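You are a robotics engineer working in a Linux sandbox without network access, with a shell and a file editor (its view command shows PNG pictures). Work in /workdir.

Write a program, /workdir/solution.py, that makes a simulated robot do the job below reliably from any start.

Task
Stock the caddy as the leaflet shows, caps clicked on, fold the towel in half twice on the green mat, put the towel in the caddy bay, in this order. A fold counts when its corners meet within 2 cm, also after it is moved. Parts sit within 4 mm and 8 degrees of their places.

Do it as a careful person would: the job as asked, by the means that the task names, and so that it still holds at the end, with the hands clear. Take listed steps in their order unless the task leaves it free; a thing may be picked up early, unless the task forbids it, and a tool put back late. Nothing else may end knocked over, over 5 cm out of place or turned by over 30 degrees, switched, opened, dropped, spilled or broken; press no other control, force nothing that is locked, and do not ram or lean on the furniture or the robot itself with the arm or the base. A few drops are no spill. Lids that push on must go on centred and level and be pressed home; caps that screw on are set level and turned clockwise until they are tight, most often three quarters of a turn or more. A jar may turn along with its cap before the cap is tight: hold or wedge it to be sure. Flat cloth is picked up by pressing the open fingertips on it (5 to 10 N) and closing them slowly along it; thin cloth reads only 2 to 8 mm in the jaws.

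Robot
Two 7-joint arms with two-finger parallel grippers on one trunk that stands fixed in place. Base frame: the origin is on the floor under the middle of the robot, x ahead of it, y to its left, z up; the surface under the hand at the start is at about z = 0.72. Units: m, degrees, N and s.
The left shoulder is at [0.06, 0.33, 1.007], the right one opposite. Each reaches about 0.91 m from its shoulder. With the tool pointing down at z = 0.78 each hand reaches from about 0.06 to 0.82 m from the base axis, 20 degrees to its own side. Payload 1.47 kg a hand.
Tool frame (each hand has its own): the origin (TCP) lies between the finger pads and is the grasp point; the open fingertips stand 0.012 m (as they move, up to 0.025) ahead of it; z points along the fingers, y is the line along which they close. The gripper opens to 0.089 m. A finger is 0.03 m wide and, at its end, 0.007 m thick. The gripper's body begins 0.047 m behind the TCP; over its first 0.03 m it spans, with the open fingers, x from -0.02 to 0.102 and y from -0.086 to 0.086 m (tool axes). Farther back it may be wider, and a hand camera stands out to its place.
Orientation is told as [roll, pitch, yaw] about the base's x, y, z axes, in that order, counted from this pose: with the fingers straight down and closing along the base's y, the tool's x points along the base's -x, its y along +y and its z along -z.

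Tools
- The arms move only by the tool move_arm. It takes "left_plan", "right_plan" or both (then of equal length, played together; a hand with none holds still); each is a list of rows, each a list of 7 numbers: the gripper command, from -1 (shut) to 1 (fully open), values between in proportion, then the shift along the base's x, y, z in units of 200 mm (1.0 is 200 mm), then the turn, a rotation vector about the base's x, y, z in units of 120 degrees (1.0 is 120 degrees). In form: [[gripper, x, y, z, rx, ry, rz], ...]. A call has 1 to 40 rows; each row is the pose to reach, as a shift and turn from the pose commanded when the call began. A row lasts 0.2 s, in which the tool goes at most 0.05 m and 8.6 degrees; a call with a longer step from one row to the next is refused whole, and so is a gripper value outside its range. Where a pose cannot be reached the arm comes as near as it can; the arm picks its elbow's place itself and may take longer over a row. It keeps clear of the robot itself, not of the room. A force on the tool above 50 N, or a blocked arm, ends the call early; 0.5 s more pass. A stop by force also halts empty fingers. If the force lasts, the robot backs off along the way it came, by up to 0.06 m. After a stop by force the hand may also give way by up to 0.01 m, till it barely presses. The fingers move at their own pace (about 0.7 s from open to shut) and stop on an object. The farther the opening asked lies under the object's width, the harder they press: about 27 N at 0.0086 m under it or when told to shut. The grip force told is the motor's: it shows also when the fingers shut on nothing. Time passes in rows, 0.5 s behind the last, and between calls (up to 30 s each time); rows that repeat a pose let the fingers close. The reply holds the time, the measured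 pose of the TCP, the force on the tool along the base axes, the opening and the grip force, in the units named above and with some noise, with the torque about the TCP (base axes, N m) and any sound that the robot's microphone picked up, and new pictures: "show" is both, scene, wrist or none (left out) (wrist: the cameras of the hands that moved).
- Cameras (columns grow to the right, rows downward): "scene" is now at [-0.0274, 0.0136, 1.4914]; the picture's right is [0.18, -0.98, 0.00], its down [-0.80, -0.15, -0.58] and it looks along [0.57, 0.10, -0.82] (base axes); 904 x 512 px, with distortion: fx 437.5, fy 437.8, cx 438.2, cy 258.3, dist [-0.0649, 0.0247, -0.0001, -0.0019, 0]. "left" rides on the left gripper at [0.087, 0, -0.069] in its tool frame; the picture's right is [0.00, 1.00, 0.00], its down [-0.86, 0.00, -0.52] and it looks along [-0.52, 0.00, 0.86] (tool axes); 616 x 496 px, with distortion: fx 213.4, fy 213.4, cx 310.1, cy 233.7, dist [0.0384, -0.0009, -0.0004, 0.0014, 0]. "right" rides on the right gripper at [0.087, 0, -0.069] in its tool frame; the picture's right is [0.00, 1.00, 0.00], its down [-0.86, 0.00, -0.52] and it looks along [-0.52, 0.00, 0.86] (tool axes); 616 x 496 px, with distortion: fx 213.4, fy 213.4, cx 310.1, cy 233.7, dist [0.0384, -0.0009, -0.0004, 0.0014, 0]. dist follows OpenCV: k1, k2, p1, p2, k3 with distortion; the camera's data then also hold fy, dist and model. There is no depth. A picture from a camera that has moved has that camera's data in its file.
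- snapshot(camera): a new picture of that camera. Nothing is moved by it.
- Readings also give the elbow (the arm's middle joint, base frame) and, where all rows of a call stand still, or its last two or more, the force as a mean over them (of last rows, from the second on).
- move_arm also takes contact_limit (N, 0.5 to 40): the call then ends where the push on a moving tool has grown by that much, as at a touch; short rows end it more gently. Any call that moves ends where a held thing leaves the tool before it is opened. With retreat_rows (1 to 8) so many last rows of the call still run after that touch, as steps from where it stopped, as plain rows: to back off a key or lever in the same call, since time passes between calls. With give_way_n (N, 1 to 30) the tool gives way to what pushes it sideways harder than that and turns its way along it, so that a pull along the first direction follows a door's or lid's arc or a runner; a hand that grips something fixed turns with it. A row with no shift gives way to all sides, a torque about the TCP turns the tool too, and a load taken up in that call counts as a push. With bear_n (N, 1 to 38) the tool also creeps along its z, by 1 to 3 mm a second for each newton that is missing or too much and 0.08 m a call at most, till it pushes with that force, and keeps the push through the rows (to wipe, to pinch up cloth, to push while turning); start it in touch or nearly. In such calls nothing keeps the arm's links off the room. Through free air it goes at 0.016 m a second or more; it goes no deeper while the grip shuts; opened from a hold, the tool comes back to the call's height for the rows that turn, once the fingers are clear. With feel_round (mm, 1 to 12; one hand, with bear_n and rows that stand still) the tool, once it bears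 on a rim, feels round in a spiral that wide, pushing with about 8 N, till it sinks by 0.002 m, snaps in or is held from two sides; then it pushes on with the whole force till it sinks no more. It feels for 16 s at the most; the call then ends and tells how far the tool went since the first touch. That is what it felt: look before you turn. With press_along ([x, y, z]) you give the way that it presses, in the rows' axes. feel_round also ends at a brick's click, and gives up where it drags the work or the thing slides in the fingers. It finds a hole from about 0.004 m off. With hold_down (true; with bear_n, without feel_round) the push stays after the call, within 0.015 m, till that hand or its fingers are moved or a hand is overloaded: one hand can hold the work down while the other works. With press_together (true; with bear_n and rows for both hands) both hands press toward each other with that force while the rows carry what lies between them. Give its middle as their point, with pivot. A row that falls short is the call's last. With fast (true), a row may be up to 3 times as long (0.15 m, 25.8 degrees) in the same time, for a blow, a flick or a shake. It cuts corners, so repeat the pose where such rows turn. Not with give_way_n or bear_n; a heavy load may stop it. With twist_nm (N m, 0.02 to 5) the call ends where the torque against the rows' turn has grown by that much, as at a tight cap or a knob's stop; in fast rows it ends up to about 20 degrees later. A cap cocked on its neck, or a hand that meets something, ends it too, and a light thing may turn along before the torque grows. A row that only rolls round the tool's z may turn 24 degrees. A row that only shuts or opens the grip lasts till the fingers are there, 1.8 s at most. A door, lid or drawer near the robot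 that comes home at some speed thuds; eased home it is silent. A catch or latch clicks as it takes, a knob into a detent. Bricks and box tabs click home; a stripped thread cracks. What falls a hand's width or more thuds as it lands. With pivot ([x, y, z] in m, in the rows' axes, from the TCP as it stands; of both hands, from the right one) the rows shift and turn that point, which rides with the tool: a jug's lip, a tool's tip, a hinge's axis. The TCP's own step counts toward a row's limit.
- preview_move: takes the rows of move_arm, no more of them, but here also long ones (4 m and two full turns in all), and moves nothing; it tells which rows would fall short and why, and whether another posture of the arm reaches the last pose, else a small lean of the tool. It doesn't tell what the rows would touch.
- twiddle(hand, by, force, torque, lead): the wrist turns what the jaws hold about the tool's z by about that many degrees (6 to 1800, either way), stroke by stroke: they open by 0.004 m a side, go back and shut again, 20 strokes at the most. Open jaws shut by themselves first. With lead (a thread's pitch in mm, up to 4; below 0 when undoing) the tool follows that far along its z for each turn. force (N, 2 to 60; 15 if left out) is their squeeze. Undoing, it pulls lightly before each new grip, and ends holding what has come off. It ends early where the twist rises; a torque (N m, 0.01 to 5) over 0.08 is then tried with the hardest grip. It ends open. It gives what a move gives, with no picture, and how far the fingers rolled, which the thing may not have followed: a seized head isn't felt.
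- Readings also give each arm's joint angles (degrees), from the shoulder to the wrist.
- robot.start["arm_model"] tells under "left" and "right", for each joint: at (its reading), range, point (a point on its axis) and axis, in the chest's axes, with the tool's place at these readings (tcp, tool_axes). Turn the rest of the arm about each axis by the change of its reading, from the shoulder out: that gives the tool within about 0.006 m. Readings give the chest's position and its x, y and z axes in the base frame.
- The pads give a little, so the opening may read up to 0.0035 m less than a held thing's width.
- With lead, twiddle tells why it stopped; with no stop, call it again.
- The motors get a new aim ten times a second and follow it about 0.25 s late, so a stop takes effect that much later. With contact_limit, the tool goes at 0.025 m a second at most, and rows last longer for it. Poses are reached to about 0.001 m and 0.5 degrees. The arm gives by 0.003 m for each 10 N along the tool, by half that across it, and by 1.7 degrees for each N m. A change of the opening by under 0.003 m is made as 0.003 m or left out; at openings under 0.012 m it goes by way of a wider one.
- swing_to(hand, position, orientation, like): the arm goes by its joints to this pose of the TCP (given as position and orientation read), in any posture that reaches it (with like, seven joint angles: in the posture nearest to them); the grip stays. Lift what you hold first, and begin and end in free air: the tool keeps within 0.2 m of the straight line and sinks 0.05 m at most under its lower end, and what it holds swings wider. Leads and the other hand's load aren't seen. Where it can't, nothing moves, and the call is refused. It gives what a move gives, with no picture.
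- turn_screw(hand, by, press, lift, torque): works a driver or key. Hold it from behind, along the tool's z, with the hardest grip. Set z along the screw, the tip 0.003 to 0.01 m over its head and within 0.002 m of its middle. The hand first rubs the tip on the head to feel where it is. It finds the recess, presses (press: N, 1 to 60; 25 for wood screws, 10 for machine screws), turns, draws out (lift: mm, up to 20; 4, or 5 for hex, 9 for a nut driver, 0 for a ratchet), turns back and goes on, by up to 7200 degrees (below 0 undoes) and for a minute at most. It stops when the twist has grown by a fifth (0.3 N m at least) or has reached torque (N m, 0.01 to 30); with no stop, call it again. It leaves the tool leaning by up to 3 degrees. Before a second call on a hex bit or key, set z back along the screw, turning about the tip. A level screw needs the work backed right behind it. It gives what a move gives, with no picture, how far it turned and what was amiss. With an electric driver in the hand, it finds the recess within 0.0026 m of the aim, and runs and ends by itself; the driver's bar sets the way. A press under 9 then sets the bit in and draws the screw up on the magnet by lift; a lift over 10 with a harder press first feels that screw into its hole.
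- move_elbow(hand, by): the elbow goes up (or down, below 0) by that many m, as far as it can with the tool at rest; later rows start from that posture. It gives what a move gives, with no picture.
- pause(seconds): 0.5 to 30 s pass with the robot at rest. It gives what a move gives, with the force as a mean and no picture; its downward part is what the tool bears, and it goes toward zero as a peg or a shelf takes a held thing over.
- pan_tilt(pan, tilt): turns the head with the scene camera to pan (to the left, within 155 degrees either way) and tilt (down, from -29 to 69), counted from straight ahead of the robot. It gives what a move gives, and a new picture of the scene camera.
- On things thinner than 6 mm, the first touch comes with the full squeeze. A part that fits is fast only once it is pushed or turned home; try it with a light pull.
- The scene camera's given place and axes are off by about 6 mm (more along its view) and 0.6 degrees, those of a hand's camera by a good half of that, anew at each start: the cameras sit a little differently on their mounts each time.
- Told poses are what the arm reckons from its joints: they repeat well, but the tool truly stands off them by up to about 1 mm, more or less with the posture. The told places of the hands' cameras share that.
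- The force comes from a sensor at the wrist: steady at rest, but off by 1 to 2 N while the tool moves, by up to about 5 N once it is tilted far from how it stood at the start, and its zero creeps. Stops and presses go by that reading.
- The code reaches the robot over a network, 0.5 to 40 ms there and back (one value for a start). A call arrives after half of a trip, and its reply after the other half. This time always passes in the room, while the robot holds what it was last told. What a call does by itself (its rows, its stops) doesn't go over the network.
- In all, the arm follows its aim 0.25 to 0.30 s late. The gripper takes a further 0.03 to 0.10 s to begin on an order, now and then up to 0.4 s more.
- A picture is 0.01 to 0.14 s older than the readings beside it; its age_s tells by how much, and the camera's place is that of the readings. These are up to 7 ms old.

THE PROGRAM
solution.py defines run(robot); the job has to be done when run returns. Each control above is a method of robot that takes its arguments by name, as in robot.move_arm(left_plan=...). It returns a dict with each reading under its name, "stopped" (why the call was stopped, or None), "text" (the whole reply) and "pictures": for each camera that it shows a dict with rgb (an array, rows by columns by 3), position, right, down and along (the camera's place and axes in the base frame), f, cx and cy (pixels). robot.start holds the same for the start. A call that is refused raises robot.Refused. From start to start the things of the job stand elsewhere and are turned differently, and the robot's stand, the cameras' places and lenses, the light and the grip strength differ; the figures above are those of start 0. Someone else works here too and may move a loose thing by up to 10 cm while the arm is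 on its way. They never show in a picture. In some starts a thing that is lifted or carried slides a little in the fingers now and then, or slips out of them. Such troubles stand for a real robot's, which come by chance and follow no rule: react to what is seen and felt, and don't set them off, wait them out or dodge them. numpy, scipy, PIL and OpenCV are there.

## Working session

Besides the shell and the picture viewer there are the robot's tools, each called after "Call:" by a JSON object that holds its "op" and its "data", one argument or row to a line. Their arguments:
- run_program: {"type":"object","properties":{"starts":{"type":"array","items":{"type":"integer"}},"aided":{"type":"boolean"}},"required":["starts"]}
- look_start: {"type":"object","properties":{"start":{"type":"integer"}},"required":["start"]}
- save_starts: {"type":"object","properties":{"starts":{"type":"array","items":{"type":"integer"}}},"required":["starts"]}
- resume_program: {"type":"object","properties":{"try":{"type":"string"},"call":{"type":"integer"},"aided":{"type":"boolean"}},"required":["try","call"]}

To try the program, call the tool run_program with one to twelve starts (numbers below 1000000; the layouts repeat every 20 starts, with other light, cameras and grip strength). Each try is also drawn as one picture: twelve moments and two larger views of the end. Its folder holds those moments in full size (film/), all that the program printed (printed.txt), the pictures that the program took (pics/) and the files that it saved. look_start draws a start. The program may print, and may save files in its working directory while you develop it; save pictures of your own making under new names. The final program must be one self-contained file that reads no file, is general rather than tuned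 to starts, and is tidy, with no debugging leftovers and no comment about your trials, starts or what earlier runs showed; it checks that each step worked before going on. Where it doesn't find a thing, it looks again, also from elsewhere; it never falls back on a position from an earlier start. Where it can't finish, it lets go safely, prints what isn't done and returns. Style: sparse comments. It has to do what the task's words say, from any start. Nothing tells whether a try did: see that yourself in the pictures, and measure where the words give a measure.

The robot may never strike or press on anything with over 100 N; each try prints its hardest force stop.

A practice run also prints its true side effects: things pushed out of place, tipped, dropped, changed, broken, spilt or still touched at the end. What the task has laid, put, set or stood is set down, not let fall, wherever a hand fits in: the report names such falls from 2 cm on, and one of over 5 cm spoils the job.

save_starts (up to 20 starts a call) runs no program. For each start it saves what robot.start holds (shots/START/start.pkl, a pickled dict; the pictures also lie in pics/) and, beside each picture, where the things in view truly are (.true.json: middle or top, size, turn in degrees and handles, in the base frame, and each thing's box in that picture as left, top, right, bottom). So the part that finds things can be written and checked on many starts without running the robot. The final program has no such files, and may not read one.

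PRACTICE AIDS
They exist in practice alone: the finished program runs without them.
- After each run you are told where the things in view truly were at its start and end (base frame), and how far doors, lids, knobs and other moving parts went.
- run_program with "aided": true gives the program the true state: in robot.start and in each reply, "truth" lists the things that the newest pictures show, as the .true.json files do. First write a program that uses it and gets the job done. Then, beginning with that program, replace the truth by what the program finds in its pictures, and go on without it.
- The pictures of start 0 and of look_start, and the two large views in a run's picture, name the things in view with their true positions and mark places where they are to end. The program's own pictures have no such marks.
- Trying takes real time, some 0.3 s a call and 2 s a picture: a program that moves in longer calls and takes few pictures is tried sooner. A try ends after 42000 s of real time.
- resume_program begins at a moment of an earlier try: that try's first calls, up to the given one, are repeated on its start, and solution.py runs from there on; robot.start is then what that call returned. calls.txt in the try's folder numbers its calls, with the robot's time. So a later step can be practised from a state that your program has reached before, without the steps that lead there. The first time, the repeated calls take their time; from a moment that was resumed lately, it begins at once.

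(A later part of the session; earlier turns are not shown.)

```bash
cd /workdir && cat src/70_stock.py
```

```text
# ---------------------------------------------------------------- stocking the caddy

ORDER = ('pot', 'can', 'lid', 'red cap', 'green bottle', 'blue bottle', 'green cap', 'blue cap', 'remover', 'brush', 'swab tube')
# Each cap with the part that it goes on, and the height of its rim on that part when home.
CAPS = {'lid': ('pot', 0.0705), 'red cap': ('can', 0.14), 'green cap': ('green bottle', 0.0825), 'blue cap': ('blue bottle', 0.0825)}
SPINS = np.arange(-345, 15, 15)
PICK_PLAY, PLACE_PLAY = 0.005, 0.003
HAND = 'right'


class Stocker:
    def __init__(self, arms, hands):
        self.arms, self.hands, self.chain = arms, hands, arms.chain[HAND]
        self.caddy, self.bodies, self.placed = None, {}, set()

    def others(self, name):
        return [body for other, body in self.bodies.items() if other != name]

    def look(self, camera=HAND):
        return paint(self.arms.look(camera), level_grid(self.caddy.xy - [0.05, 0], (0.25, 0.22), 0.005, TABLE))

    def within_reach(self, pos, rot):
        joints = self.chain.posture(pos, rot)
        return joints is not None and abs(joints[6]) < 150 and joints[3] < 163

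    def go(self, way):
        return self.arms.play({HAND: way + way[-1:]})

    def visit(self, xy, z, nose):
        arms = self.arms
        way = arms.line(HAND, at(arms.aim[HAND][0], max(z, arms.aim[HAND][0][2])), gap=FULL)
        self.go(way + arms.line(HAND, *self.hands.pose(HAND, at(xy, z), nose, 0), start=way[-1]))
        return self.look()

    def spots(self, centre, half, cell=0.005):
        spots = level_grid(centre, half, cell, 0).reshape(-1, 3)[:, :2]
        spots = spots[spots[:, 0] < self.caddy.xy[0] + 0.2]
        return lifted(spots, self.caddy.ground(spots))

    def survey(self):
        """Find the caddy, and learn from its holes how the hand's camera is mounted."""
        arms = self.arms
        for _ in range(3):
            self.hands.park(HAND)
            self.caddy, match = spot_caddy(arms.look('scene'), (0.65, -0.15), (0.3, 0.45), range(0, 360, 4))
            plate = self.caddy.world(PLATE)
            if match < 0.6 or not self.hands.enter(HAND, at(plate - [0.1, 0], 0.98), -90):
                arms.robot.pan_tilt(pan=heading(plate), tilt=55)
                continue
            views = [self.visit(plate + shift, z, nose) for shift, z, nose in (
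                ((-0.03, 0), 0.91, -90), ((-0.03, 0), 0.84, -90), ((-0.07, 0), 0.91, -45), ((-0.07, 0.0), 0.91, 20),
                ((-0.03, 0), 0.91, 90), ((-0.03, -0.02), 0.84, 90), ((-0.03, 0), 0.91, 90))]
            caddy, match = spot_caddy(views[0], plate, 0.04, self.caddy.yaw + np.arange(-4, 5))
            caddy, fix, share = fit_caddy(views, caddy, list(HOLES), True)
            log('caddy', caddy.xy.round(4), round(caddy.yaw, 2), match, share, fix.round(4).tolist(), arms.reply['time_s'])
            if share > 0.25:
                self.caddy, arms.fix[HAND] = caddy, fix
                return
        raise Failed('the caddy was not found')

    def find_parts(self):
        """Find all that is still to be placed, standing in front of the caddy or fallen anywhere."""
        centre = self.caddy.xy
        views = [self.visit(centre + shift, 0.93, nose) for shift, nose in (
            ((-0.22, -0.17), 45), ((-0.27, -0.02), 0), ((-0.22, 0.13), -45))]
        self.bodies = {name: self.bodies[name] for name in self.placed}
        spots, doubtful = self.spots(centre - [0.15, 0], (0.3, 0.35)), []
        for name in SHAPES:
            if name not in self.placed:
                body, fit = find_part(views, name, spots[spots[:, 2] == TABLE], self.others(name))
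                if fit < 1:
                    body, fit = self.best_pose(views, name, spots)
                    log(' found', name, body and off(body), body and body.axis.round(1), round(fit, 2))
                if fit > 0.7:
                    self.bodies[name] = body
                    doubtful += [body] * (fit < 0.85 or not body.upright)
        for body in doubtful:
            if not self.inspect(body):
                del self.bodies[body.name]

    def best_pose(self, views, name, spots):
        holes = [at(self.caddy.hole(hole), CADDY_FLOOR) for hole in HOLES if HOLES[hole][2] > SHAPES[name].radius]
        return max(find_part(views, name, np.vstack([spots, *holes]), self.others(name)),
                   find_part(views, name, spots, self.others(name), lying=True), key=lambda found: found[1])

    def search(self, name):
        """Look all over the table for a part, from the head and from the hand, and then closely at the likeliest places."""
        centre = self.caddy.xy
        spots = self.spots(centre + [-0.12, 0.15], (0.32, 0.55), 0.007)
        views = [self.visit(centre + shift, 0.98, nose) for shift, nose in (((-0.08, -0.1), 0), ((-0.2, 0.2), 0))]
        self.hands.park(HAND)
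        guesses = [self.best_pose([view], name, spots) for view in (*views, self.look('scene'))]
        self.hands.enter(HAND, at(centre - [0.2, 0], 1.0), 0)
        for guess, fit in sorted(guesses, key=lambda found: -found[1]):
            log(' guess', name, guess and off(guess), round(fit, 2))
            if fit > 0.45 and self.inspect(guess):
                return
        raise Failed(f'the {name} was not found')

    def inspect(self, guess):
        """Look at a part from two sides; True if it is there."""
        name, xy = guess.name, guess.middle[:2]
        outward = heading(xy - self.chain.shoulder[:2])
        views = [self.visit(xy - 0.03 * toward(outward), 0.93, outward + turn) for turn in (-80, 0, 80)]
        body, fit = self.best_pose(views, name, self.spots(xy, 0.06, 0.004))
        log(' inspected', name, body and off(body), body and body.axis.round(2), round(fit, 2))
        if fit > 0.65:
            self.bodies[name] = body
        return fit > 0.65

    def seat(self, name):
        if name in CAPS:
            return Body(name, self.bodies[CAPS[name][0]].point(CAPS[name][1]))
        return Body(name, at(self.caddy.hole(name), CADDY_FLOOR))

    def route(self, body):
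        """The next pose for a part, and the plan to get it there: its seat, or else a step by way of the empty bay."""
        shape = body.shape
        spots = [self.caddy.world(BAY + shift) for shift in ((0, 0), (0.05, 0), (-0.05, 0))]
        standing = [Body(body.name, at(spot, CADDY_FLOOR)) for spot in spots]
        lying = (Body(body.name, at(spots[0] - toward(a) * shape.height / 2, CADDY_FLOOR + shape.radius), at(toward(a), 0))
                 for a in (180, -135, 135, -90, 90, 0))
        onward = (pose for pose in lying if any(self.plan(pose, stand) for stand in standing))
        for goal in itertools.chain([self.seat(body.name)] * body.upright, standing, onward):
            plan = self.plan(body, goal)
            if plan:
                return goal, plan
        raise Failed(f'there is no room to take the {body.name}')

    def ceiling(self, name, start, end):
        """The height at which the hand clears what stands about its way."""
        run = end[:2] - start[:2]
        tops = [CADDY_TOP + 0.02]
        for body in self.others(name):
            share = np.clip((body.middle[:2] - start[:2]) @ run / max(run @ run, 1e-9), 0, 1)
            if np.linalg.norm(start[:2] + share * run - body.middle[:2]) < 0.14:
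                tops.append(body.top)
        return max(tops) + 0.02

    def carry_way(self, grip, start, end):
        """Rows that take a held part from one pose of the hand up, across and down to another."""
        line = self.arms.line
        across = line(HAND, *end, start=(*start, 0))
        bodies = [grip.body(np.zeros(3), rot) for _, rot, _ in across]
        high = self.ceiling(grip.name, start[0], end[0]) + max(0.03, *(body.top - 2 * body.middle[2] for body in bodies))
        way = line(HAND, at(start[0], max(high, start[0][2])), start=(*start, grip.width - 0.009))
        way += line(HAND, at(end[0], max(high, end[0][2])), end[1], start=way[-1])
        return way + line(HAND, *end, start=way[-1])

    def plan(self, body, goal):
        """The grip and the two spins that leave the hand most room at a part and at its goal, or None."""
        name, others = body.name, self.others(body.name)
        if body.upright and goal.upright:
            kinds = [(pitch, 0.012) for pitch in (0, 15, 30, 45, 55, -15, -30)]
        else:
            kinds = [(pitch, depth) for pitch in (45, 58, -30, -38, 90, 70, -70, -90, -125, -135, 145) for depth in (0.01, 0.003)]
        options = []
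        for pitch, depth in kinds:
            for rank, low in enumerate(GRIPS[name]):
                grip = Grip(name, pitch, low, depth)
                pick, place = (np.minimum(grip.rooms(pose, SPINS, play, others, self.caddy), 0.011)
                               for pose, play in ((body, PICK_PLAY), (goal, PLACE_PLAY)))
                merit = (np.minimum.outer(pick, place) + 0.2 * np.add.outer(pick, place) - 5e-5 * abs(pitch) + 0.3 * depth
                         - 0.0015 * rank - 8e-6 * (np.abs(np.subtract.outer(SPINS, SPINS)) + np.abs(SPINS + 170)))
                options += [(merit[i, j], grip, SPINS[i], SPINS[j]) for i in np.flatnonzero(pick > 0.002)
                            for j in np.flatnonzero(place > 0.002)]
        feasible = functools.cache(lambda grip, pose, spin: all(self.within_reach(*grip.pose(pose, spin, rise)) for rise in (0, 0.07)))
        ranked = (option[1:] for option in sorted(options, key=lambda option: -option[0]))
        ranked = (option for option in ranked if feasible(option[0], goal, option[2]) and feasible(option[0], body, option[1]))
        for grip, spin, last in itertools.islice(ranked, 150):
            if all(self.within_reach(*row[:2]) for row in self.carry_way(grip, grip.pose(body, spin), grip.pose(goal, last))[::2]):
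                return grip, spin, last
        return None

    def reach_for(self, pos, rot, gap):
        """Bring the empty hand over everything to a pose."""
        arms = self.arms
        start = arms.aim[HAND][0]
        high = self.ceiling(None, start, pos) + 0.03
        way = arms.line(HAND, at(start, max(high, start[2])))
        if np.abs(np.array(arms.reply[HAND + '_joint angles'])[[0, 2]]).max() > 100:
            self.go(way + arms.line(HAND, *self.hands.pose(HAND, at(self.caddy.xy - [0.16, 0], 1.0), 0, 0), start=way[-1]))
            self.hands.enter(HAND, at(self.caddy.xy - [0.18, 0], 1.0), 0)
            way = arms.line(HAND)
        way += arms.line(HAND, at(pos, max(high, pos[2])), rot, gap, start=way[-1])
        if not self.go(way + arms.line(HAND, pos, start=way[-1])):
            raise Missed('the hand did not get there')

    def confirm(self, body, reach):
        """The part as the hand's camera sees it now, within reach of where it was."""
        view, others = self.look(), self.others(body.name)
        if not body.upright:
            seen, quality = edge_fit([view], body, others, level_grid((0, 0), reach / 2, 0.0005, 0).reshape(-1, 3))
        else:
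            seen, quality = settle([view], body, others, reach)
        like = likeness([view], seen, others)[0]
        log('  seen', off(seen), round(quality, 2), round(like, 2), self.arms.reply['time_s'])
        if like < 0.2 or quality < 0.22:
            raise Missed(f'the {body.name} is not where it was')
        return seen

    def pick(self, body, grip, spin):
        arms = self.arms
        pos, rot = grip.pose(body, spin)
        rise = body.top + 0.045 - pos[2]
        self.reach_for(pos + rise * UP, rot, grip.width + 2 * PICK_PLAY)
        for reach in (0.01, 0.005, 0.005):
            last, body = body, self.confirm(body, reach)
            if reach < 0.01 and np.linalg.norm(body.foot - last.foot) < 0.002:
                break
            arms.move(HAND, *grip.pose(body, spin, rise))
        self.bodies[body.name] = body
        if not arms.move(HAND, *grip.pose(body, spin), step=0.02, contact_limit=3):
            raise Missed(f'the fingers touched something on the way to the {body.name}')
        arms.move(HAND, gap=grip.width - 0.009)
        if abs(arms.opening(HAND) - grip.width) > 0.005:
            arms.move(HAND, gap=grip.width + 2 * PICK_PLAY)
            raise Missed(f'the fingers did not get the {body.name}')

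    def carry(self, grip, goal, spin, rise):
        arms = self.arms
        arrived = self.go(self.carry_way(grip, arms.aim[HAND], grip.pose(goal, spin, rise)))
        if arms.opening(HAND) < grip.width - 0.005:
            raise Missed(f'the {grip.name} slipped out')
        return arrived

    def lower(self, grip, goal, spin, limit):
        """Lower a held part until it rests; returns how far over its goal it stopped."""
        self.arms.move(HAND, *grip.pose(goal, spin, -0.008), step=0.004, contact_limit=limit)
        return self.shortfall(grip, goal)

    def shortfall(self, grip, goal):
        if self.arms.opening(HAND) < grip.width - 0.005:
            raise Missed(f'the {grip.name} slipped out')
        log('   foot over goal', (1000 * (grip.body(*self.arms.pose(HAND)).foot - goal.foot)).round(1))
        return grip.body(*self.arms.pose(HAND)).foot[2] - goal.foot[2]

    def let_go(self, grip, goal):
        arms = self.arms
        self.bodies[goal.name] = goal
        arms.move(HAND, gap=grip.width + 2 * PLACE_PLAY)
        self.go(arms.line(HAND, at(arms.aim[HAND][0], goal.top + 0.045), step=0.02))

    def set_down(self, grip, goal, spin):
        self.carry(grip, goal, spin, 0.02)
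        self.lower(grip, goal, spin, 4)
        self.let_go(grip, goal)

    def push(self, limit):
        """Push straight down, harder and harder, until something snaps or the force reaches the limit."""
        arms = self.arms
        start, snaps = arms.pose(HAND)[0], arms.snaps
        for _ in range(18):
            pos, force = arms.pose(HAND)[0], arms.force(HAND)[2]
            if arms.snaps > snaps or force > limit - 1 or start[2] - pos[2] > 0.02:
                break
            if not arms.move(HAND, arms.aim[HAND][0] + at(start - pos, -np.clip(0.0005 * (limit - force), 0.001, 0.005)), count=2):
                break
        log('    pushed', (1000 * (arms.pose(HAND)[0] - start)).round(1), arms.force(HAND), arms.snaps - snaps)

    def press(self, cap):
        """Press on the middle of a cap with the shut fingertips."""
        arms = self.arms
        points, now = np.vstack(hand_points(0)), split(arms.aim[HAND][1])[1]
        bodies = [body for body in self.others(cap.name) if body.name != CAPS[cap.name][0]]
        for pitch, yaw in itertools.product((0, 10, 20, 30, 45), sorted(SPINS, key=lambda yaw: abs(wrap(yaw - now)))):
            rot = attitude(yaw, pitch)
            pos = cap.point(cap.shape.height) - tool_axes(rot) @ [-0.015 * (pitch > 0), 0, finger_reach(0)]
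            if (room_for(pos + points @ tool_axes(rot).T, bodies, self.caddy) > 0.01
                    and all(self.within_reach(pos + rise * UP, rot) for rise in (-0.04, 0.03))):
                self.reach_for(pos + 0.015 * UP, rot, 0)
                arms.move(HAND, pos - 0.01 * UP, step=0.004, contact_limit=3)
                self.push(47)
                arms.move(HAND, pos + 0.03 * UP, step=0.02)
                return

    def insert(self, grip, seat, spin):
        """Put a held part into its hole or a held cap on its part; False if it is still in the hand."""
        arms, name = self.arms, seat.name
        depth = (self.bodies[CAPS[name][0]].top if name in CAPS else CADDY_TOP) - seat.foot[2]
        if not self.carry(grip, seat, spin, depth + 0.025) or not self.in_place():
            return False
        seat, snaps = self.seat(name), arms.snaps
        arms.move(HAND, *grip.pose(seat, spin, depth + 0.01))
        if self.lower(grip, seat, spin, 8) > 0.009:
            arms.play({HAND: [(*arms.aim[HAND], arms.gap[HAND])] * 3}, bear_n=10, feel_round=5, press_along=[0, 0, -1])
            brief(arms, HAND, '   felt')
            if self.shortfall(grip, seat) > 0.009:
                return False
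        self.let_go(grip, seat)
        if name in CAPS:
            for _ in range(2):
                if arms.snaps == snaps:
                    self.press(seat)
            if arms.snaps == snaps:
                raise Failed(f'the {name} did not click on')
        return True

    def in_place(self):
        """Check over the caddy that it still stands where it did."""
        empty = [name for name in HOLES if name not in self.placed]
        view = self.look()
        caddy, _, share = fit_caddy([view], self.caddy, empty)
        likes = [likeness([view], self.bodies[name], self.others(name)) for name in self.placed]
        log('  caddy', (1000 * (caddy.xy - self.caddy.xy)).round(1), round(caddy.yaw - self.caddy.yaw, 1), round(share, 2), [round(l, 1) for l, n in likes if n > 150])
        return True

    def advance(self, name):
        """Take a part to its seat, or to a pose from which that will be possible; True once it is seated."""
        body = self.bodies[name]
        goal, (grip, spin, last) = self.route(body)
        log('plan', name, 'pitch', round(grip.pitch), 'foot', grip.foot.round(3), spin, last, goal.foot.round(3), goal.axis.round(1))
        self.pick(body, grip, spin)
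        if not np.allclose(goal.foot, self.seat(name).foot):
            self.set_down(grip, goal, last)
            if not self.inspect(goal):
                raise Missed(f'the {name} did not stay where it was put')
            return False
        if not self.insert(grip, goal, last):
            self.set_down(grip, self.bodies[name], spin)
            raise Missed(f'the {name} did not go in')
        return True

    def stock(self):
        self.survey()
        self.find_parts()
        for name in ORDER:
            for _ in range(8):
                try:
                    if name not in self.bodies:
                        self.search(name)
                    if self.advance(name):
                        self.placed.add(name)
                        break
                except Missed as reason:
                    print(f'Looking again: {reason}.')
                    log('MISSED', reason)
                    self.go(self.arms.line(HAND, at(self.arms.aim[HAND][0], 0.96)))
                    self.find_parts()
            else:
                raise Failed(f'the {name} could not be put in its place')
```

```bash
cd /workdir && cat dev/clr.py dev/dry.py dev/lib.py dev/sheet.py dev/e10.py; cat tmp/d.py; ls runs | tail -30; cat shots/2/pics/*scene*.true.json | head -c 2500
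```

```text
import sys; sys.path.insert(0,'/workdir/dev')
from lib import *
S=pickle.load(open('/workdir/shots/0/start.pkl','rb'))
class R: start=S
A=Arms(R); H=Hands(A)
def skeleton(h,stance,elbow=0):
    pos,rot=H.pose(h,np.array(stance[0],float),*stance[1:])
    j=A.chain[h].posture(pos,rot,elbow,bent=10)
    if j is None: return None,None,None
    tcp,tool,p,ax=A.chain[h].forward(np.radians(j))
    pts=[p[0],p[3],p[4],p[6],tcp+rot.apply(UP)*0.06]
    extra=math.degrees((rot*attitude(stance[1]+180,stance[2]).inv()).magnitude())
    return np.vstack([np.linspace(a,b,12) for a,b in zip(pts,pts[1:])]),j,extra
def clear(l,r,el=0,er=0):
    a,ja,ea=skeleton('left',l,el); b,jb,eb=skeleton('right',r,er)
    if a is None or b is None: return 'unreach '+('L' if a is None else '')+('R' if b is None else '')
    d=np.linalg.norm(a[:,None]-b[None],axis=2); i,k=np.unravel_index(d.argmin(),d.shape)
    return f'{d.min():.3f} (seg {i//12},{k//12}) lean {ea:.0f},{eb:.0f}'
if __name__=='__main__':
  for mat in ((.56,.35),(.56,.25),(.56,.1),(.66,.3),(.66,.15)):
    m=np.array(mat); print('mat',mat)
    for n,off,span,z,pl,pr,rev in ((0,(-.13,-.03),.145,0,0,25,1),(0,(-.13,-.03),.145,.18,0,25,1),(25,(-.08,-.02),.145,0,25,25,0),(25,(-.08,-.02),.145,.18,25,25,0),(115,(-.08,-.02),.27,0,25,25,0),(115,(-.08,-.02),.27,.2,25,25,0),(0,(-.05,-.1),.27,0,0,10,1),(0,(-.05,-.1),.27,.2,0,10,1),(10,(-.04,-.08),.33,0,0,25,1),(10,(-.04,-.08),.33,.2,0,25,1),(100,(-.04,-.08),.145,0,25,25,0)):
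        c=m+off; w=toward(n)*span/2
        print('  n',n,'span',span,'z',z,clear((at(c+w,MAT+z),n-180*(1-rev),pl),(at(c-w,MAT+z),n,pr)))
# kinematic dry run: load solution.py, fake robot, Towel.seen replaced by a given rectangle
import sys,glob,json,pickle,cv2,numpy as np,os,runpy
from scipy.spatial.transform import Rotation as Rot
src=open('/workdir/dev/mock.py').read()
exec(src[src.index('class Robot'):src.index("os.chdir")])
class Dry(Robot):
    def __init__(s,k=2):
        s.start=pickle.load(open(f'/workdir/shots/{k}/start.pkl','rb')); s.r=dict(s.start); s.r['stopped']=None; s.n=0
    def snapshot(s,camera):
        return {'pictures':{camera:s.start['pictures'][camera]},'truth':[dict(name='towel',own_corners=[[.4,.1,.72],[.4,.11,.72],[.5,.2,.8],[.5,.3,.8]],lies_open=1,top_z=.8)]}
    def move_arm(s,**kw):
        r=Robot.move_arm(s,**kw)
        for h in ('left','right'):
            if r[h+'_opening']<0.002: r[h+'_opening']=0.003
        return r
os.chdir('/workdir/tmp'); open('log.txt','w')
G={'__name__':'sol'}; exec(compile(open('/workdir/solution.py').read(),'solution.py','exec'),G)
def rect(c,size,yaw):
    g=G['level_grid']((0,0),np.array(size)/2,0.002,0)[...,:2].reshape(-1,2)
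    P=np.array(c)+g@G['turn2'](yaw).T
    G['Towel'].seen=lambda self,camera='scene',centre=None,half=None: P if centre is None else np.repeat(P[(np.abs(P-centre)<half).all(1)],4,0)
import glob,pickle,json,sys,os,time,re
for _f in sorted(glob.glob('/workdir/src/[0-8]*.py')): exec(compile(open(_f).read(),_f,'exec'))
def save(n,im): cv2.imwrite('/workdir/tmp/'+n+'.png',np.ascontiguousarray(im[...,::-1]) if im.ndim==3 else im)
def tile(ims,cols):
    H=max(i.shape[0] for i in ims);W=max(i.shape[1] for i in ims)
    ims=[cv2.copyMakeBorder(i,0,H-i.shape[0],0,W-i.shape[1],0) for i in ims]
    while len(ims)%cols: ims.append(ims[0]*0)
    return np.vstack([np.hstack(ims[k:k+cols]) for k in range(0,len(ims),cols)])
def load(path):
    p=json.load(open(path[:-4]+'.json')); p['rgb']=cv2.imread(path)[...,::-1].copy(); return p
def runs(prefix): return sorted(glob.glob(f'/workdir/runs/{prefix}_start*'),key=lambda d:int(d.split('start')[-1]))
NAMES={'air duster can':'can','wipes pot':'pot','blue spray bottle':'blue bottle','green spray bottle':'green bottle','swab tube':'swab tube','keyboard brush':'brush','label remover bottle':'remover','blue spray cap':'blue cap','green spray cap':'green cap','red spray cap':'red cap','teal pot lid':'lid'}
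def shots(d):
    S=pickle.load(open(d+'/shots.pkl','rb')); P=[f for f in sorted(glob.glob(d+'/pics/*.png')) if not os.path.basename(f).startswith('000_')]
    for s,f in zip(S,P): s['file']=f; s['T']={NAMES.get(n,n):t for n,t in s['truth'].items()}
    return S
def view_of(s): return View(load(s['file']),s['fix'],s['gap'])
#!/usr/bin/env python3
# usage: sheet.py runprefix cols scale regex [slice]   -> tmp/a.png ; all matching runs, one block of rows each
import sys,glob,re,os,cv2,numpy as np
pre,cols,sc,pat=sys.argv[1],int(sys.argv[2]),float(sys.argv[3]),sys.argv[4]
ims=[]
for d in sorted(glob.glob(f'/workdir/runs/{pre}*')):
    fs=[f for f in sorted(glob.glob(d+'/pics/*.png'))+[g for g in sorted(glob.glob(d+'/*.png')) if 'film' not in g] if re.search(pat,os.path.basename(f))]
    if len(sys.argv)>5: fs=eval('fs['+sys.argv[5]+']')
    for f in fs:
        im=cv2.imread(f); n=os.path.basename(f)[:-4]
        if n.endswith('scene') and im.shape[1]==904: im=cv2.resize(im[20:392,140:602],(616,496))
        im=cv2.resize(im,None,fx=sc,fy=sc,interpolation=cv2.INTER_AREA if sc<1 else cv2.INTER_CUBIC)
        cv2.putText(im,d.split('start')[-1]+':'+n,(4,14),0,0.45,(0,0,255),1); ims.append(im)
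    while len(ims)%cols: ims.append(ims[0]*0)
H=max(i.shape[0] for i in ims);W=max(i.shape[1] for i in ims)
ims=[cv2.copyMakeBorder(i,0,H-i.shape[0],0,W-i.shape[1],0) for i in ims]
cv2.imwrite('/workdir/tmp/a.png',np.vstack([np.hstack(ims[k:k+cols]) for k in range(0,len(ims),cols)]))
print(len(ims))

def run(robot):
    a = Arms(robot); H = Hands(a)
    H.park('left')
    try:
        Stocker(a, H).stock()
    except Failed as e:
        print('FAILED', e)
    H.park('right'); a.look('scene')
exec(open('/workdir/dev/dry.py').read()); rect((0.47,0.305),(0.15,0.18),120)
r=Dry(); a,T,H=G['start2'](r); 
for h,s in G['pair'](np.array([.46,.32]),27,.125,.03).items(): H.enter(h,*s[:3])
r.start=dict(r.start,**r.r)
G['run'](r); print([l[:300] for l in open('log.txt') if '!!' in l])
013_start19
013_start2
014_start0
014_start10
014_start6
014_start9
015_start10
016_start101
016_start102
016_start103
016_start104
016_start106
016_start109
016_start112
016_start117
017_start106
018_start2
019_start2
020_start2
021_start2
022_start2
023_start2
024_start2
025_start2
026_start2
027_start2
028_start2
029_start2
030_start2
031_start2
{"time_s": 0.0, "things": [{"name": "cleaning caddy", "centre": [0.645, -0.17, 0.738], "size": [0.35, 0.232, 0.036], "yaw": -88.0, "tilt": 0, "foot_top_z": [0.72, 0.756], "box": [444, 167, 617, 258]}, {"name": "air duster can", "centre": [0.42, 0.004, 0.8], "size": [0.052, 0.052, 0.161], "yaw": -12.0, "tilt": 0, "foot_top_z": [0.72, 0.881], "box": [428, 250, 458, 314]}, {"name": "wipes pot", "centre": [0.436, -0.22, 0.761], "size": [0.05, 0.05, 0.082], "yaw": 5.0, "tilt": 0, "foot_top_z": [0.72, 0.802], "box": [544, 264, 578, 308]}, {"name": "blue spray bottle", "centre": [0.393, -0.152, 0.772], "size": [0.038, 0.038, 0.104], "yaw": -2.0, "tilt": 0, "foot_top_z":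 [0.72, 0.824], "box": [514, 285, 541, 325]}, {"name": "green spray bottle", "centre": [0.479, -0.127, 0.772], "size": [0.038, 0.038, 0.104], "yaw": -2.0, "tilt": 0, "foot_top_z": [0.72, 0.824], "box": [499, 244, 523, 285]}, {"name": "swab tube", "centre": [0.351, -0.301, 0.759], "size": [0.029, 0.029, 0.078], "yaw": 92.0, "tilt": 0, "foot_top_z": [0.72, 0.798], "box": [598, 310, 627, 344]}, {"name": "keyboard brush", "centre": [0.384, -0.356, 0.76], "size": [0.026, 0.026, 0.08], "yaw": -135.0, "tilt": 0, "foot_top_z": [0.72, 0.8], "box": [626, 296, 652, 328]}, {"name": "label remover bottle", "centre": [0.39, -0.065, 0.757], "size": [0.028, 0.028, 0.075], "yaw": 38.0, "tilt": 0, "foot_top_z": [0.72, 0.795], "box": [471, 293, 488, 323]}, {"name": "blue spray cap", "centre": [0.34, -0.101, 0.733], "size": [0.027, 0.027, 0.027], "yaw": 177.0, "tilt": 0, "foot_top_z": [0.72, 0.747], "box": [491, 328, 508, 348]}, {"name": "green spray cap", "centre": [0.37, -0.242, 0.733], "size": [0.027, 0.027, 0.027], "yaw": -146.0, "tilt": 0, "foot_top_z": [0.72, 0.747], "box": [565, 316, 583, 335]}, {"name": "red spray cap", "centre": [0.327, -0.353, 0.733], "size": [0.027, 0.027, 0.027], "yaw": -12.0, "tilt": 0, "foot_top_z": [0.72, 0.747], "box": [628, 338, 648, 357]}, {"name": "teal pot lid", "centre": [0.472, -0.326, 0.728], "size": [0.05, 0.05, 0.017], "yaw": -70.0, "tilt": 0, "foot_top_z": [0.72, 0.737], "box": [595, 268, 622, 293]}, {"name": "towel", "centre": [0.505, 0.295, 0.74], "corners": [[0.581, 0.204, 0.723], [0.563, 0.361, 0.73], [0.368, 0.307, 0.729], [0.39, 0.252, 0.723]], "top_z": 0.776, "own_corners": [[0.535, 0.346, 0.723], [0.598, 0.261, 0.76], [0.581, 0.204, 0.723], [0.371, 0.29, 0.723]], "lies_open": 0.3, "box": [259, 216, 353, 326]}, {"name": "green mat", "top": [0.56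, 0.25, 0.722], "size": 
```

```bash
cd /workdir && ls runs | head -60 | tr '\n' ' '; echo; for d in runs/013_start*; do echo $d; ls $d/pics | wc -l; done; cat runs/013_start2/log.txt | cut -c1-220 | head -60; python3 - <<'E'
import cv2,glob,numpy as np
ims=[]
for k in range(20):
    f=glob.glob(f'/workdir/shots/{k}/pics/*scene.png')[0]
    im=cv2.imread(f)[120:400,120:520]
    cv2.putText(im,str(k),(4,14),0,0.5,(0,0,255),1); ims.append(im)
cv2.imwrite('/workdir/tmp/a.png',np.vstack([np.hstack(ims[k:k+5]) for k in range(0,20,5)]))
E
```

```text
002_start2 003_start2 004_start2 005_start2 006_start2 007_start0 007_start10 007_start13 007_start17 007_start19 007_start4 007_start6 007_start9 008_start16 008_start2 008_start4 009_start12 010_start12 010_start2 010_start4 010_start8 011_start12 012_start12 013_start10 013_start15 013_start19 013_start2 014_start0 014_start10 014_start6 014_start9 015_start10 016_start101 016_start102 016_start103 016_start104 016_start106 016_start109 016_start112 016_start117 017_start106 018_start2 019_start2 020_start2 021_start2 022_start2 023_start2 024_start2 025_start2 026_start2 027_start2 028_start2 029_start2 030_start2 031_start2 
runs/013_start10
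54
runs/013_start15
34
runs/013_start19
54
runs/013_start2
54
mat [0.56029638 0.24942512] -0.11579764233019686 [0.45983399 0.4002876 ] {'scene': [0.0047, -0.0034, 0.0051, -0.0057, -0.0015, -0.0062], 'left': [0.0003, -0.0017, -0.0097, -0.0023, 0.006, 0.0031], 'right': [-0.0016, -0.0
scoop left [0.345 0.289] 4 from (array([0.36242028, 0.29757997]), np.float64(-7.684695223607122))
 up l t46.6 z0.7847 F[0.0, 0.1, -0.1] o0.004 g3.5 
   towel [[0.416, 0.079, 0.859], [0.46, 0.115, 0.77], [0.337, 0.115, 0.945], [0.376, 0.084, 1.16]] open 0.13 top 1.187 sides [0.304 0.106 0.214 0.221]
   towel [[0.509, 0.28, 0.736], [0.485, 0.146, 0.723], [0.554, 0.377, 0.724], [0.548, 0.328, 0.94]] open 0.22 top 0.967 sides [0.213 0.137 0.241 0.222]
scoop right [0.486 0.146] 35 from (array([0.48763874, 0.14563364]), np.float64(36.801052072911716))
 up r t69.4 z0.7842 F[0.2, 0.2, 0.9] o0.0024 g23.8 
   towel [[0.375, 0.351, 0.916], [0.407, 0.321, 1.179], [0.463, 0.322, 0.891], [0.443, 0.353, 0.777]] open 0.13 top 1.184 sides [0.155 0.267 0.293 0.12 ]
   towel [[0.387, 0.036, 0.721], [0.411, 0.028, 0.981], [0.456, 0.134, 0.739], [0.439, 0.317, 0.723]] open 0.22 top 0.981 sides [0.286 0.261 0.268 0.184]
scoop left [0.435 0.331] -74 from (array([0.44312853, 0.32801241]), np.float64(-78.58299751613879))
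 up l t98.9 z0.786 F[0.8, 0.9, 1.0] o0.0033 g2.5 
   !! 106.6 ["stopped in row 14 (right hand): the force on the tool changed by as much as was asked; the commanded pose now lies on the row's line, as far along as the tool got"] [[-8, -3, -14, 110, -1, 73, -136], [46, 7
span 0.427 [0.0033, 0.0024]
   towel [[0.377, 0.273, 0.811], [0.3, 0.094, 1.02], [0.429, 0.352, 0.839], [0.502, 0.524, 1.005]] open 0.15 top 1.028 sides [0.341 0.286 0.341 0.25 ]
   towel [[0.45, 0.24, 0.725], [0.54, -0.008, 0.773], [0.507, 0.32, 0.723], [0.738, 0.412, 0.747]] open 0.48 top 0.773 sides [0.336 0.268 0.333 0.25 ]
   towel [[0.45, 0.24, 0.725], [0.54, -0.008, 0.773], [0.506, 0.317, 0.723], [0.77, 0.368, 0.727]] open 0.5 top 0.773 sides [0.345 0.268 0.331 0.269]
scoop left [0.45  0.239] -20 from (array([0.45274898, 0.23823551]), np.float64(-20.181810759864845))
 up l t131.1 z0.7834 F[-0.3, 0.6, 0.9] o0.0029 g5.5 
   !! 137.9 ["stopped in row 6 (left hand): the force on the tool changed by as much as was asked; the commanded pose now lies on the row's line, as far along as the tool got"] [[21, -40, -17, 126, -10, 92, -38], [45, 12
span 0.237 [0.0029, 0.0024]
   towel [[0.331, 0.369, 1.097], [0.323, 0.105, 1.101], [0.341, 0.099, 0.755], [0.376, 0.377, 0.763]] open 0.11 top 1.101 sides [0.337 0.264 0.347 0.28 ]
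   towel [[0.697, 0.362, 0.723], [0.694, 0.101, 0.74], [0.342, 0.095, 0.723], [0.353, 0.394, 0.723]] open 0.93 top 0.74 sides [0.345 0.262 0.352 0.299]
```

View /workdir/tmp/a.png

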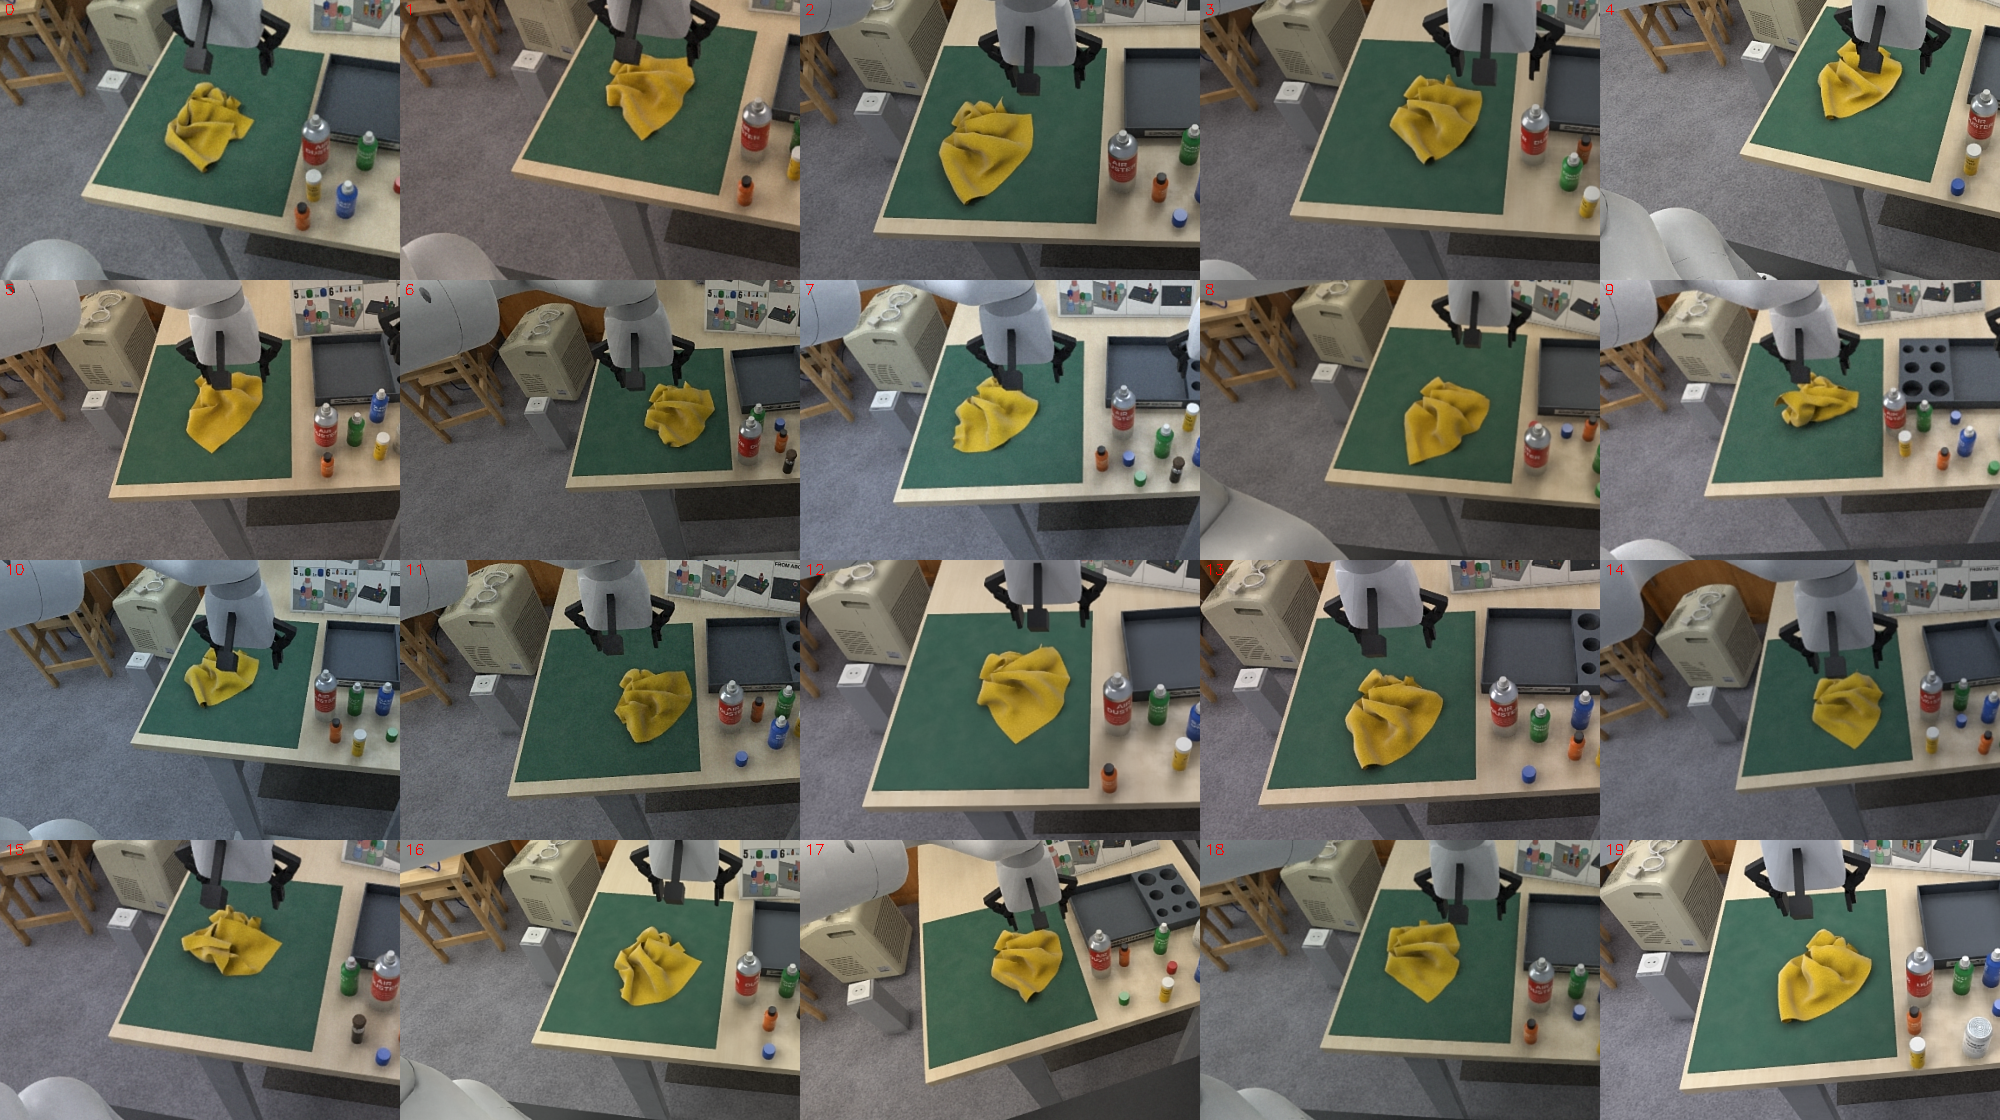

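```bash
cd /workdir && python3 dev/sheet.py 013_start 9 0.36 'scene' '-27:' ; for k in 10 15 19; do cat runs/013_start$k/log.txt | grep -v '^ up\|^mat' | cut -c1-200 | head -30; echo; done
```

```text
63
scoop left [0.51  0.361] -2 from (array([0.52899362, 0.36460689]), np.float64(-18.263258559134613))
   towel [[0.512, 0.098, 0.87], [0.542, 0.076, 0.78], [0.506, 0.125, 0.967], [0.463, 0.134, 1.17]] open 0.14 top 1.193 sides [0.306 0.097 0.197 0.208]
   towel [[0.671, 0.378, 0.729], [0.587, 0.154, 0.725], [0.69, 0.422, 0.748], [0.635, 0.38, 0.949]] open 0.29 top 0.972 sides [0.223 0.239 0.288 0.213]
scoop right [0.593 0.15 ] 44 from (array([0.59709273, 0.15252145]), np.float64(47.78463634324194))
   towel [[0.548, 0.277, 0.941], [0.51, 0.265, 1.162], [0.517, 0.275, 0.916], [0.585, 0.303, 0.82]] open 0.15 top 1.198 sides [0.129 0.225 0.246 0.121]
   towel [[0.531, 0.104, 0.749], [0.505, -0.04, 0.96], [0.517, 0.077, 0.721], [0.59, 0.168, 0.728]] open 0.19 top 0.981 sides [0.09  0.257 0.266 0.117]
scoop left [0.612 0.178] -108 from (array([0.61274217, 0.17705811]), np.float64(-98.5711596587577))
   !! 107.1 ["stopped in row 11 (right hand): the force on the tool changed by as much as was asked; the commanded pose now lies on the row's line, as far along as the tool got"] [[-4, 18, -21, 86, 6,
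span 0.391 [0.0039, 0.0035]
   towel [[0.485, 0.325, 0.79], [0.402, 0.159, 0.993], [0.522, 0.392, 0.84], [0.586, 0.551, 1.001]] open 0.13 top 1.026 sides [0.325 0.275 0.303 0.235]
   towel [[0.538, 0.299, 0.723], [0.638, 0.06, 0.748], [0.615, 0.351, 0.723], [0.822, 0.439, 0.747]] open 0.44 top 0.775 sides [0.318 0.26  0.293 0.226]
   towel [[0.538, 0.299, 0.723], [0.638, 0.06, 0.748], [0.607, 0.346, 0.723], [0.828, 0.411, 0.729]] open 0.46 top 0.775 sides [0.311 0.26  0.289 0.23 ]
scoop left [0.54  0.299] -21 from (array([0.54353414, 0.29610044]), np.float64(-20.608572291510512))
   !! 127.3 ['stopped in row 3 (left hand): the held thing left the tool; the commanded pose is now the measured one'] [[12, 24, 0, 130, 82, 4, -90]]
   !! 134.2 ["stopped in row 6 (left hand): the force on the tool changed by as much as was asked; the commanded pose now lies on the row's line, as far along as the tool got"] [[26, -20, -30, 112, -1
span 0.237 [0.0016, 0.0039]
   towel [[0.418, 0.429, 1.081], [0.417, 0.161, 1.066], [0.448, 0.173, 0.879], [0.451, 0.329, 0.758]] open 0.13 top 1.098 sides [0.34  0.268 0.19  0.197]
   towel [[0.731, 0.421, 0.739], [0.755, 0.164, 0.723], [0.631, 0.163, 0.727], [0.478, 0.276, 0.73]] open 0.44 top 0.757 sides [0.292 0.259 0.124 0.19 ]

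scoop left [0.536 0.435] -86 from (array([0.56222072, 0.4382024 ]), np.float64(-96.18422960749513))
   towel [[0.366, 0.152, 0.974], [0.416, 0.107, 0.849], [0.379, 0.046, 0.929], [0.415, 0.074, 1.135]] open 0.12 top 1.199 sides [0.185 0.142 0.107 0.211]
   towel [[0.534, 0.407, 0.751], [0.549, 0.296, 0.723], [0.559, 0.291, 0.724], [0.589, 0.321, 0.915]] open 0.12 top 0.979 sides [0.193 0.115 0.011 0.196]
   !! 54.4 ['stopped in row 8 (left hand): the force on the tool passed its limit at 55 N (the readings are from after the stop) (hand on the other arm); the commanded pose is now the measured one'] [
scoop right [0.604 0.281] 118 from (array([0.55792082, 0.29469093]), np.float64(91.27850914562725))
   !! 56.2 ['stopped in row 7 (right hand): the force on the tool passed its limit at 53 N (the readings are from after the stop) (hand on the other arm); the commanded pose is now the measured one'] 
   !! 64.6 ['stopped in row 9 (left hand): the force on the tool passed its limit at 59 N (the readings are from after the stop) (hand on the other arm); the commanded pose is now the measured one'] [
   towel [[0.509, 0.492, 0.728], [0.549, 0.296, 0.723], [0.563, 0.292, 0.726], [0.549, 0.381, 0.817]] open 0.21 top 0.89 sides [0.148 0.2   0.015 0.128]

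scoop left [0.409 0.221] -30 from (array([0.42426134, 0.22030752]), np.float64(-31.20300780142773))
   towel [[0.41, 0.008, 0.858], [0.373, -0.024, 0.785], [0.378, 0.073, 0.956], [0.374, 0.049, 1.16]] open 0.12 top 1.188 sides [0.307 0.088 0.197 0.205]
   towel [[0.501, 0.208, 0.724], [0.426, 0.05, 0.726], [0.541, 0.308, 0.736], [0.547, 0.294, 0.94]] open 0.21 top 0.968 sides [0.237 0.175 0.283 0.205]
scoop right [0.426 0.051] 48 from (array([0.42855283, 0.0528635 ]), np.float64(48.59081624402697))
   towel [[0.407, 0.325, 0.962], [0.419, 0.287, 1.163], [0.453, 0.309, 0.903], [0.491, 0.333, 0.809]] open 0.15 top 1.205 sides [0.175 0.205 0.263 0.104]
   towel [[0.42, -0.008, 0.726], [0.416, -0.019, 0.961], [0.45, 0.049, 0.723], [0.487, 0.233, 0.729]] open 0.27 top 0.978 sides [0.25  0.235 0.25  0.188]
scoop left [0.465 0.245] -95 from (array([0.47777164, 0.24104066]), np.float64(-95.69015279743638))
   !! 103.4 ["stopped in row 14 (left hand): the force on the tool changed by as much as was asked; the commanded pose now lies on the row's line, as far along as the tool got"] [[5, -6, -20, 113, -2,
span 0.429 [0.0085, 0.0028]
   towel [[0.405, 0.213, 0.819], [0.305, 0.034, 1.002], [0.415, 0.306, 0.839], [0.5, 0.458, 0.972]] open 0.16 top 1.023 sides [0.304 0.275 0.336 0.219]
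   towel [[0.465, 0.182, 0.723], [0.53, -0.067, 0.736], [0.506, 0.264, 0.723], [0.725, 0.352, 0.723]] open 0.45 top 0.765 sides [0.311 0.258 0.332 0.236]
   towel [[0.465, 0.182, 0.723], [0.529, -0.068, 0.736], [0.499, 0.25, 0.723], [0.745, 0.298, 0.723]] open 0.46 top 0.761 sides [0.303 0.258 0.32  0.251]
scoop left [0.498 0.248] -37 from (array([0.49705888, 0.24047441]), np.float64(-26.764762147192755))
   !! 136.1 ["stopped in row 10 (left hand): the force on the tool changed by as much as was asked; the commanded pose now lies on the row's line, as far along as the tool got"] [[17, -38, -11, 127, -
span 0.28 [0.0028, 0.0032]
   towel [[0.321, 0.027, 0.843], [0.316, 0.031, 1.075], [0.324, 0.344, 1.108], [0.321, 0.34, 0.822]] open 0.14 top 1.108 sides [0.314 0.232 0.315 0.286]
   towel [[0.448, 0.061, 0.729], [0.659, 0.019, 0.735], [0.643, 0.358, 0.744], [0.423, 0.344, 0.723]] open 0.74 top 0.749 sides [0.284 0.215 0.339 0.221]
```

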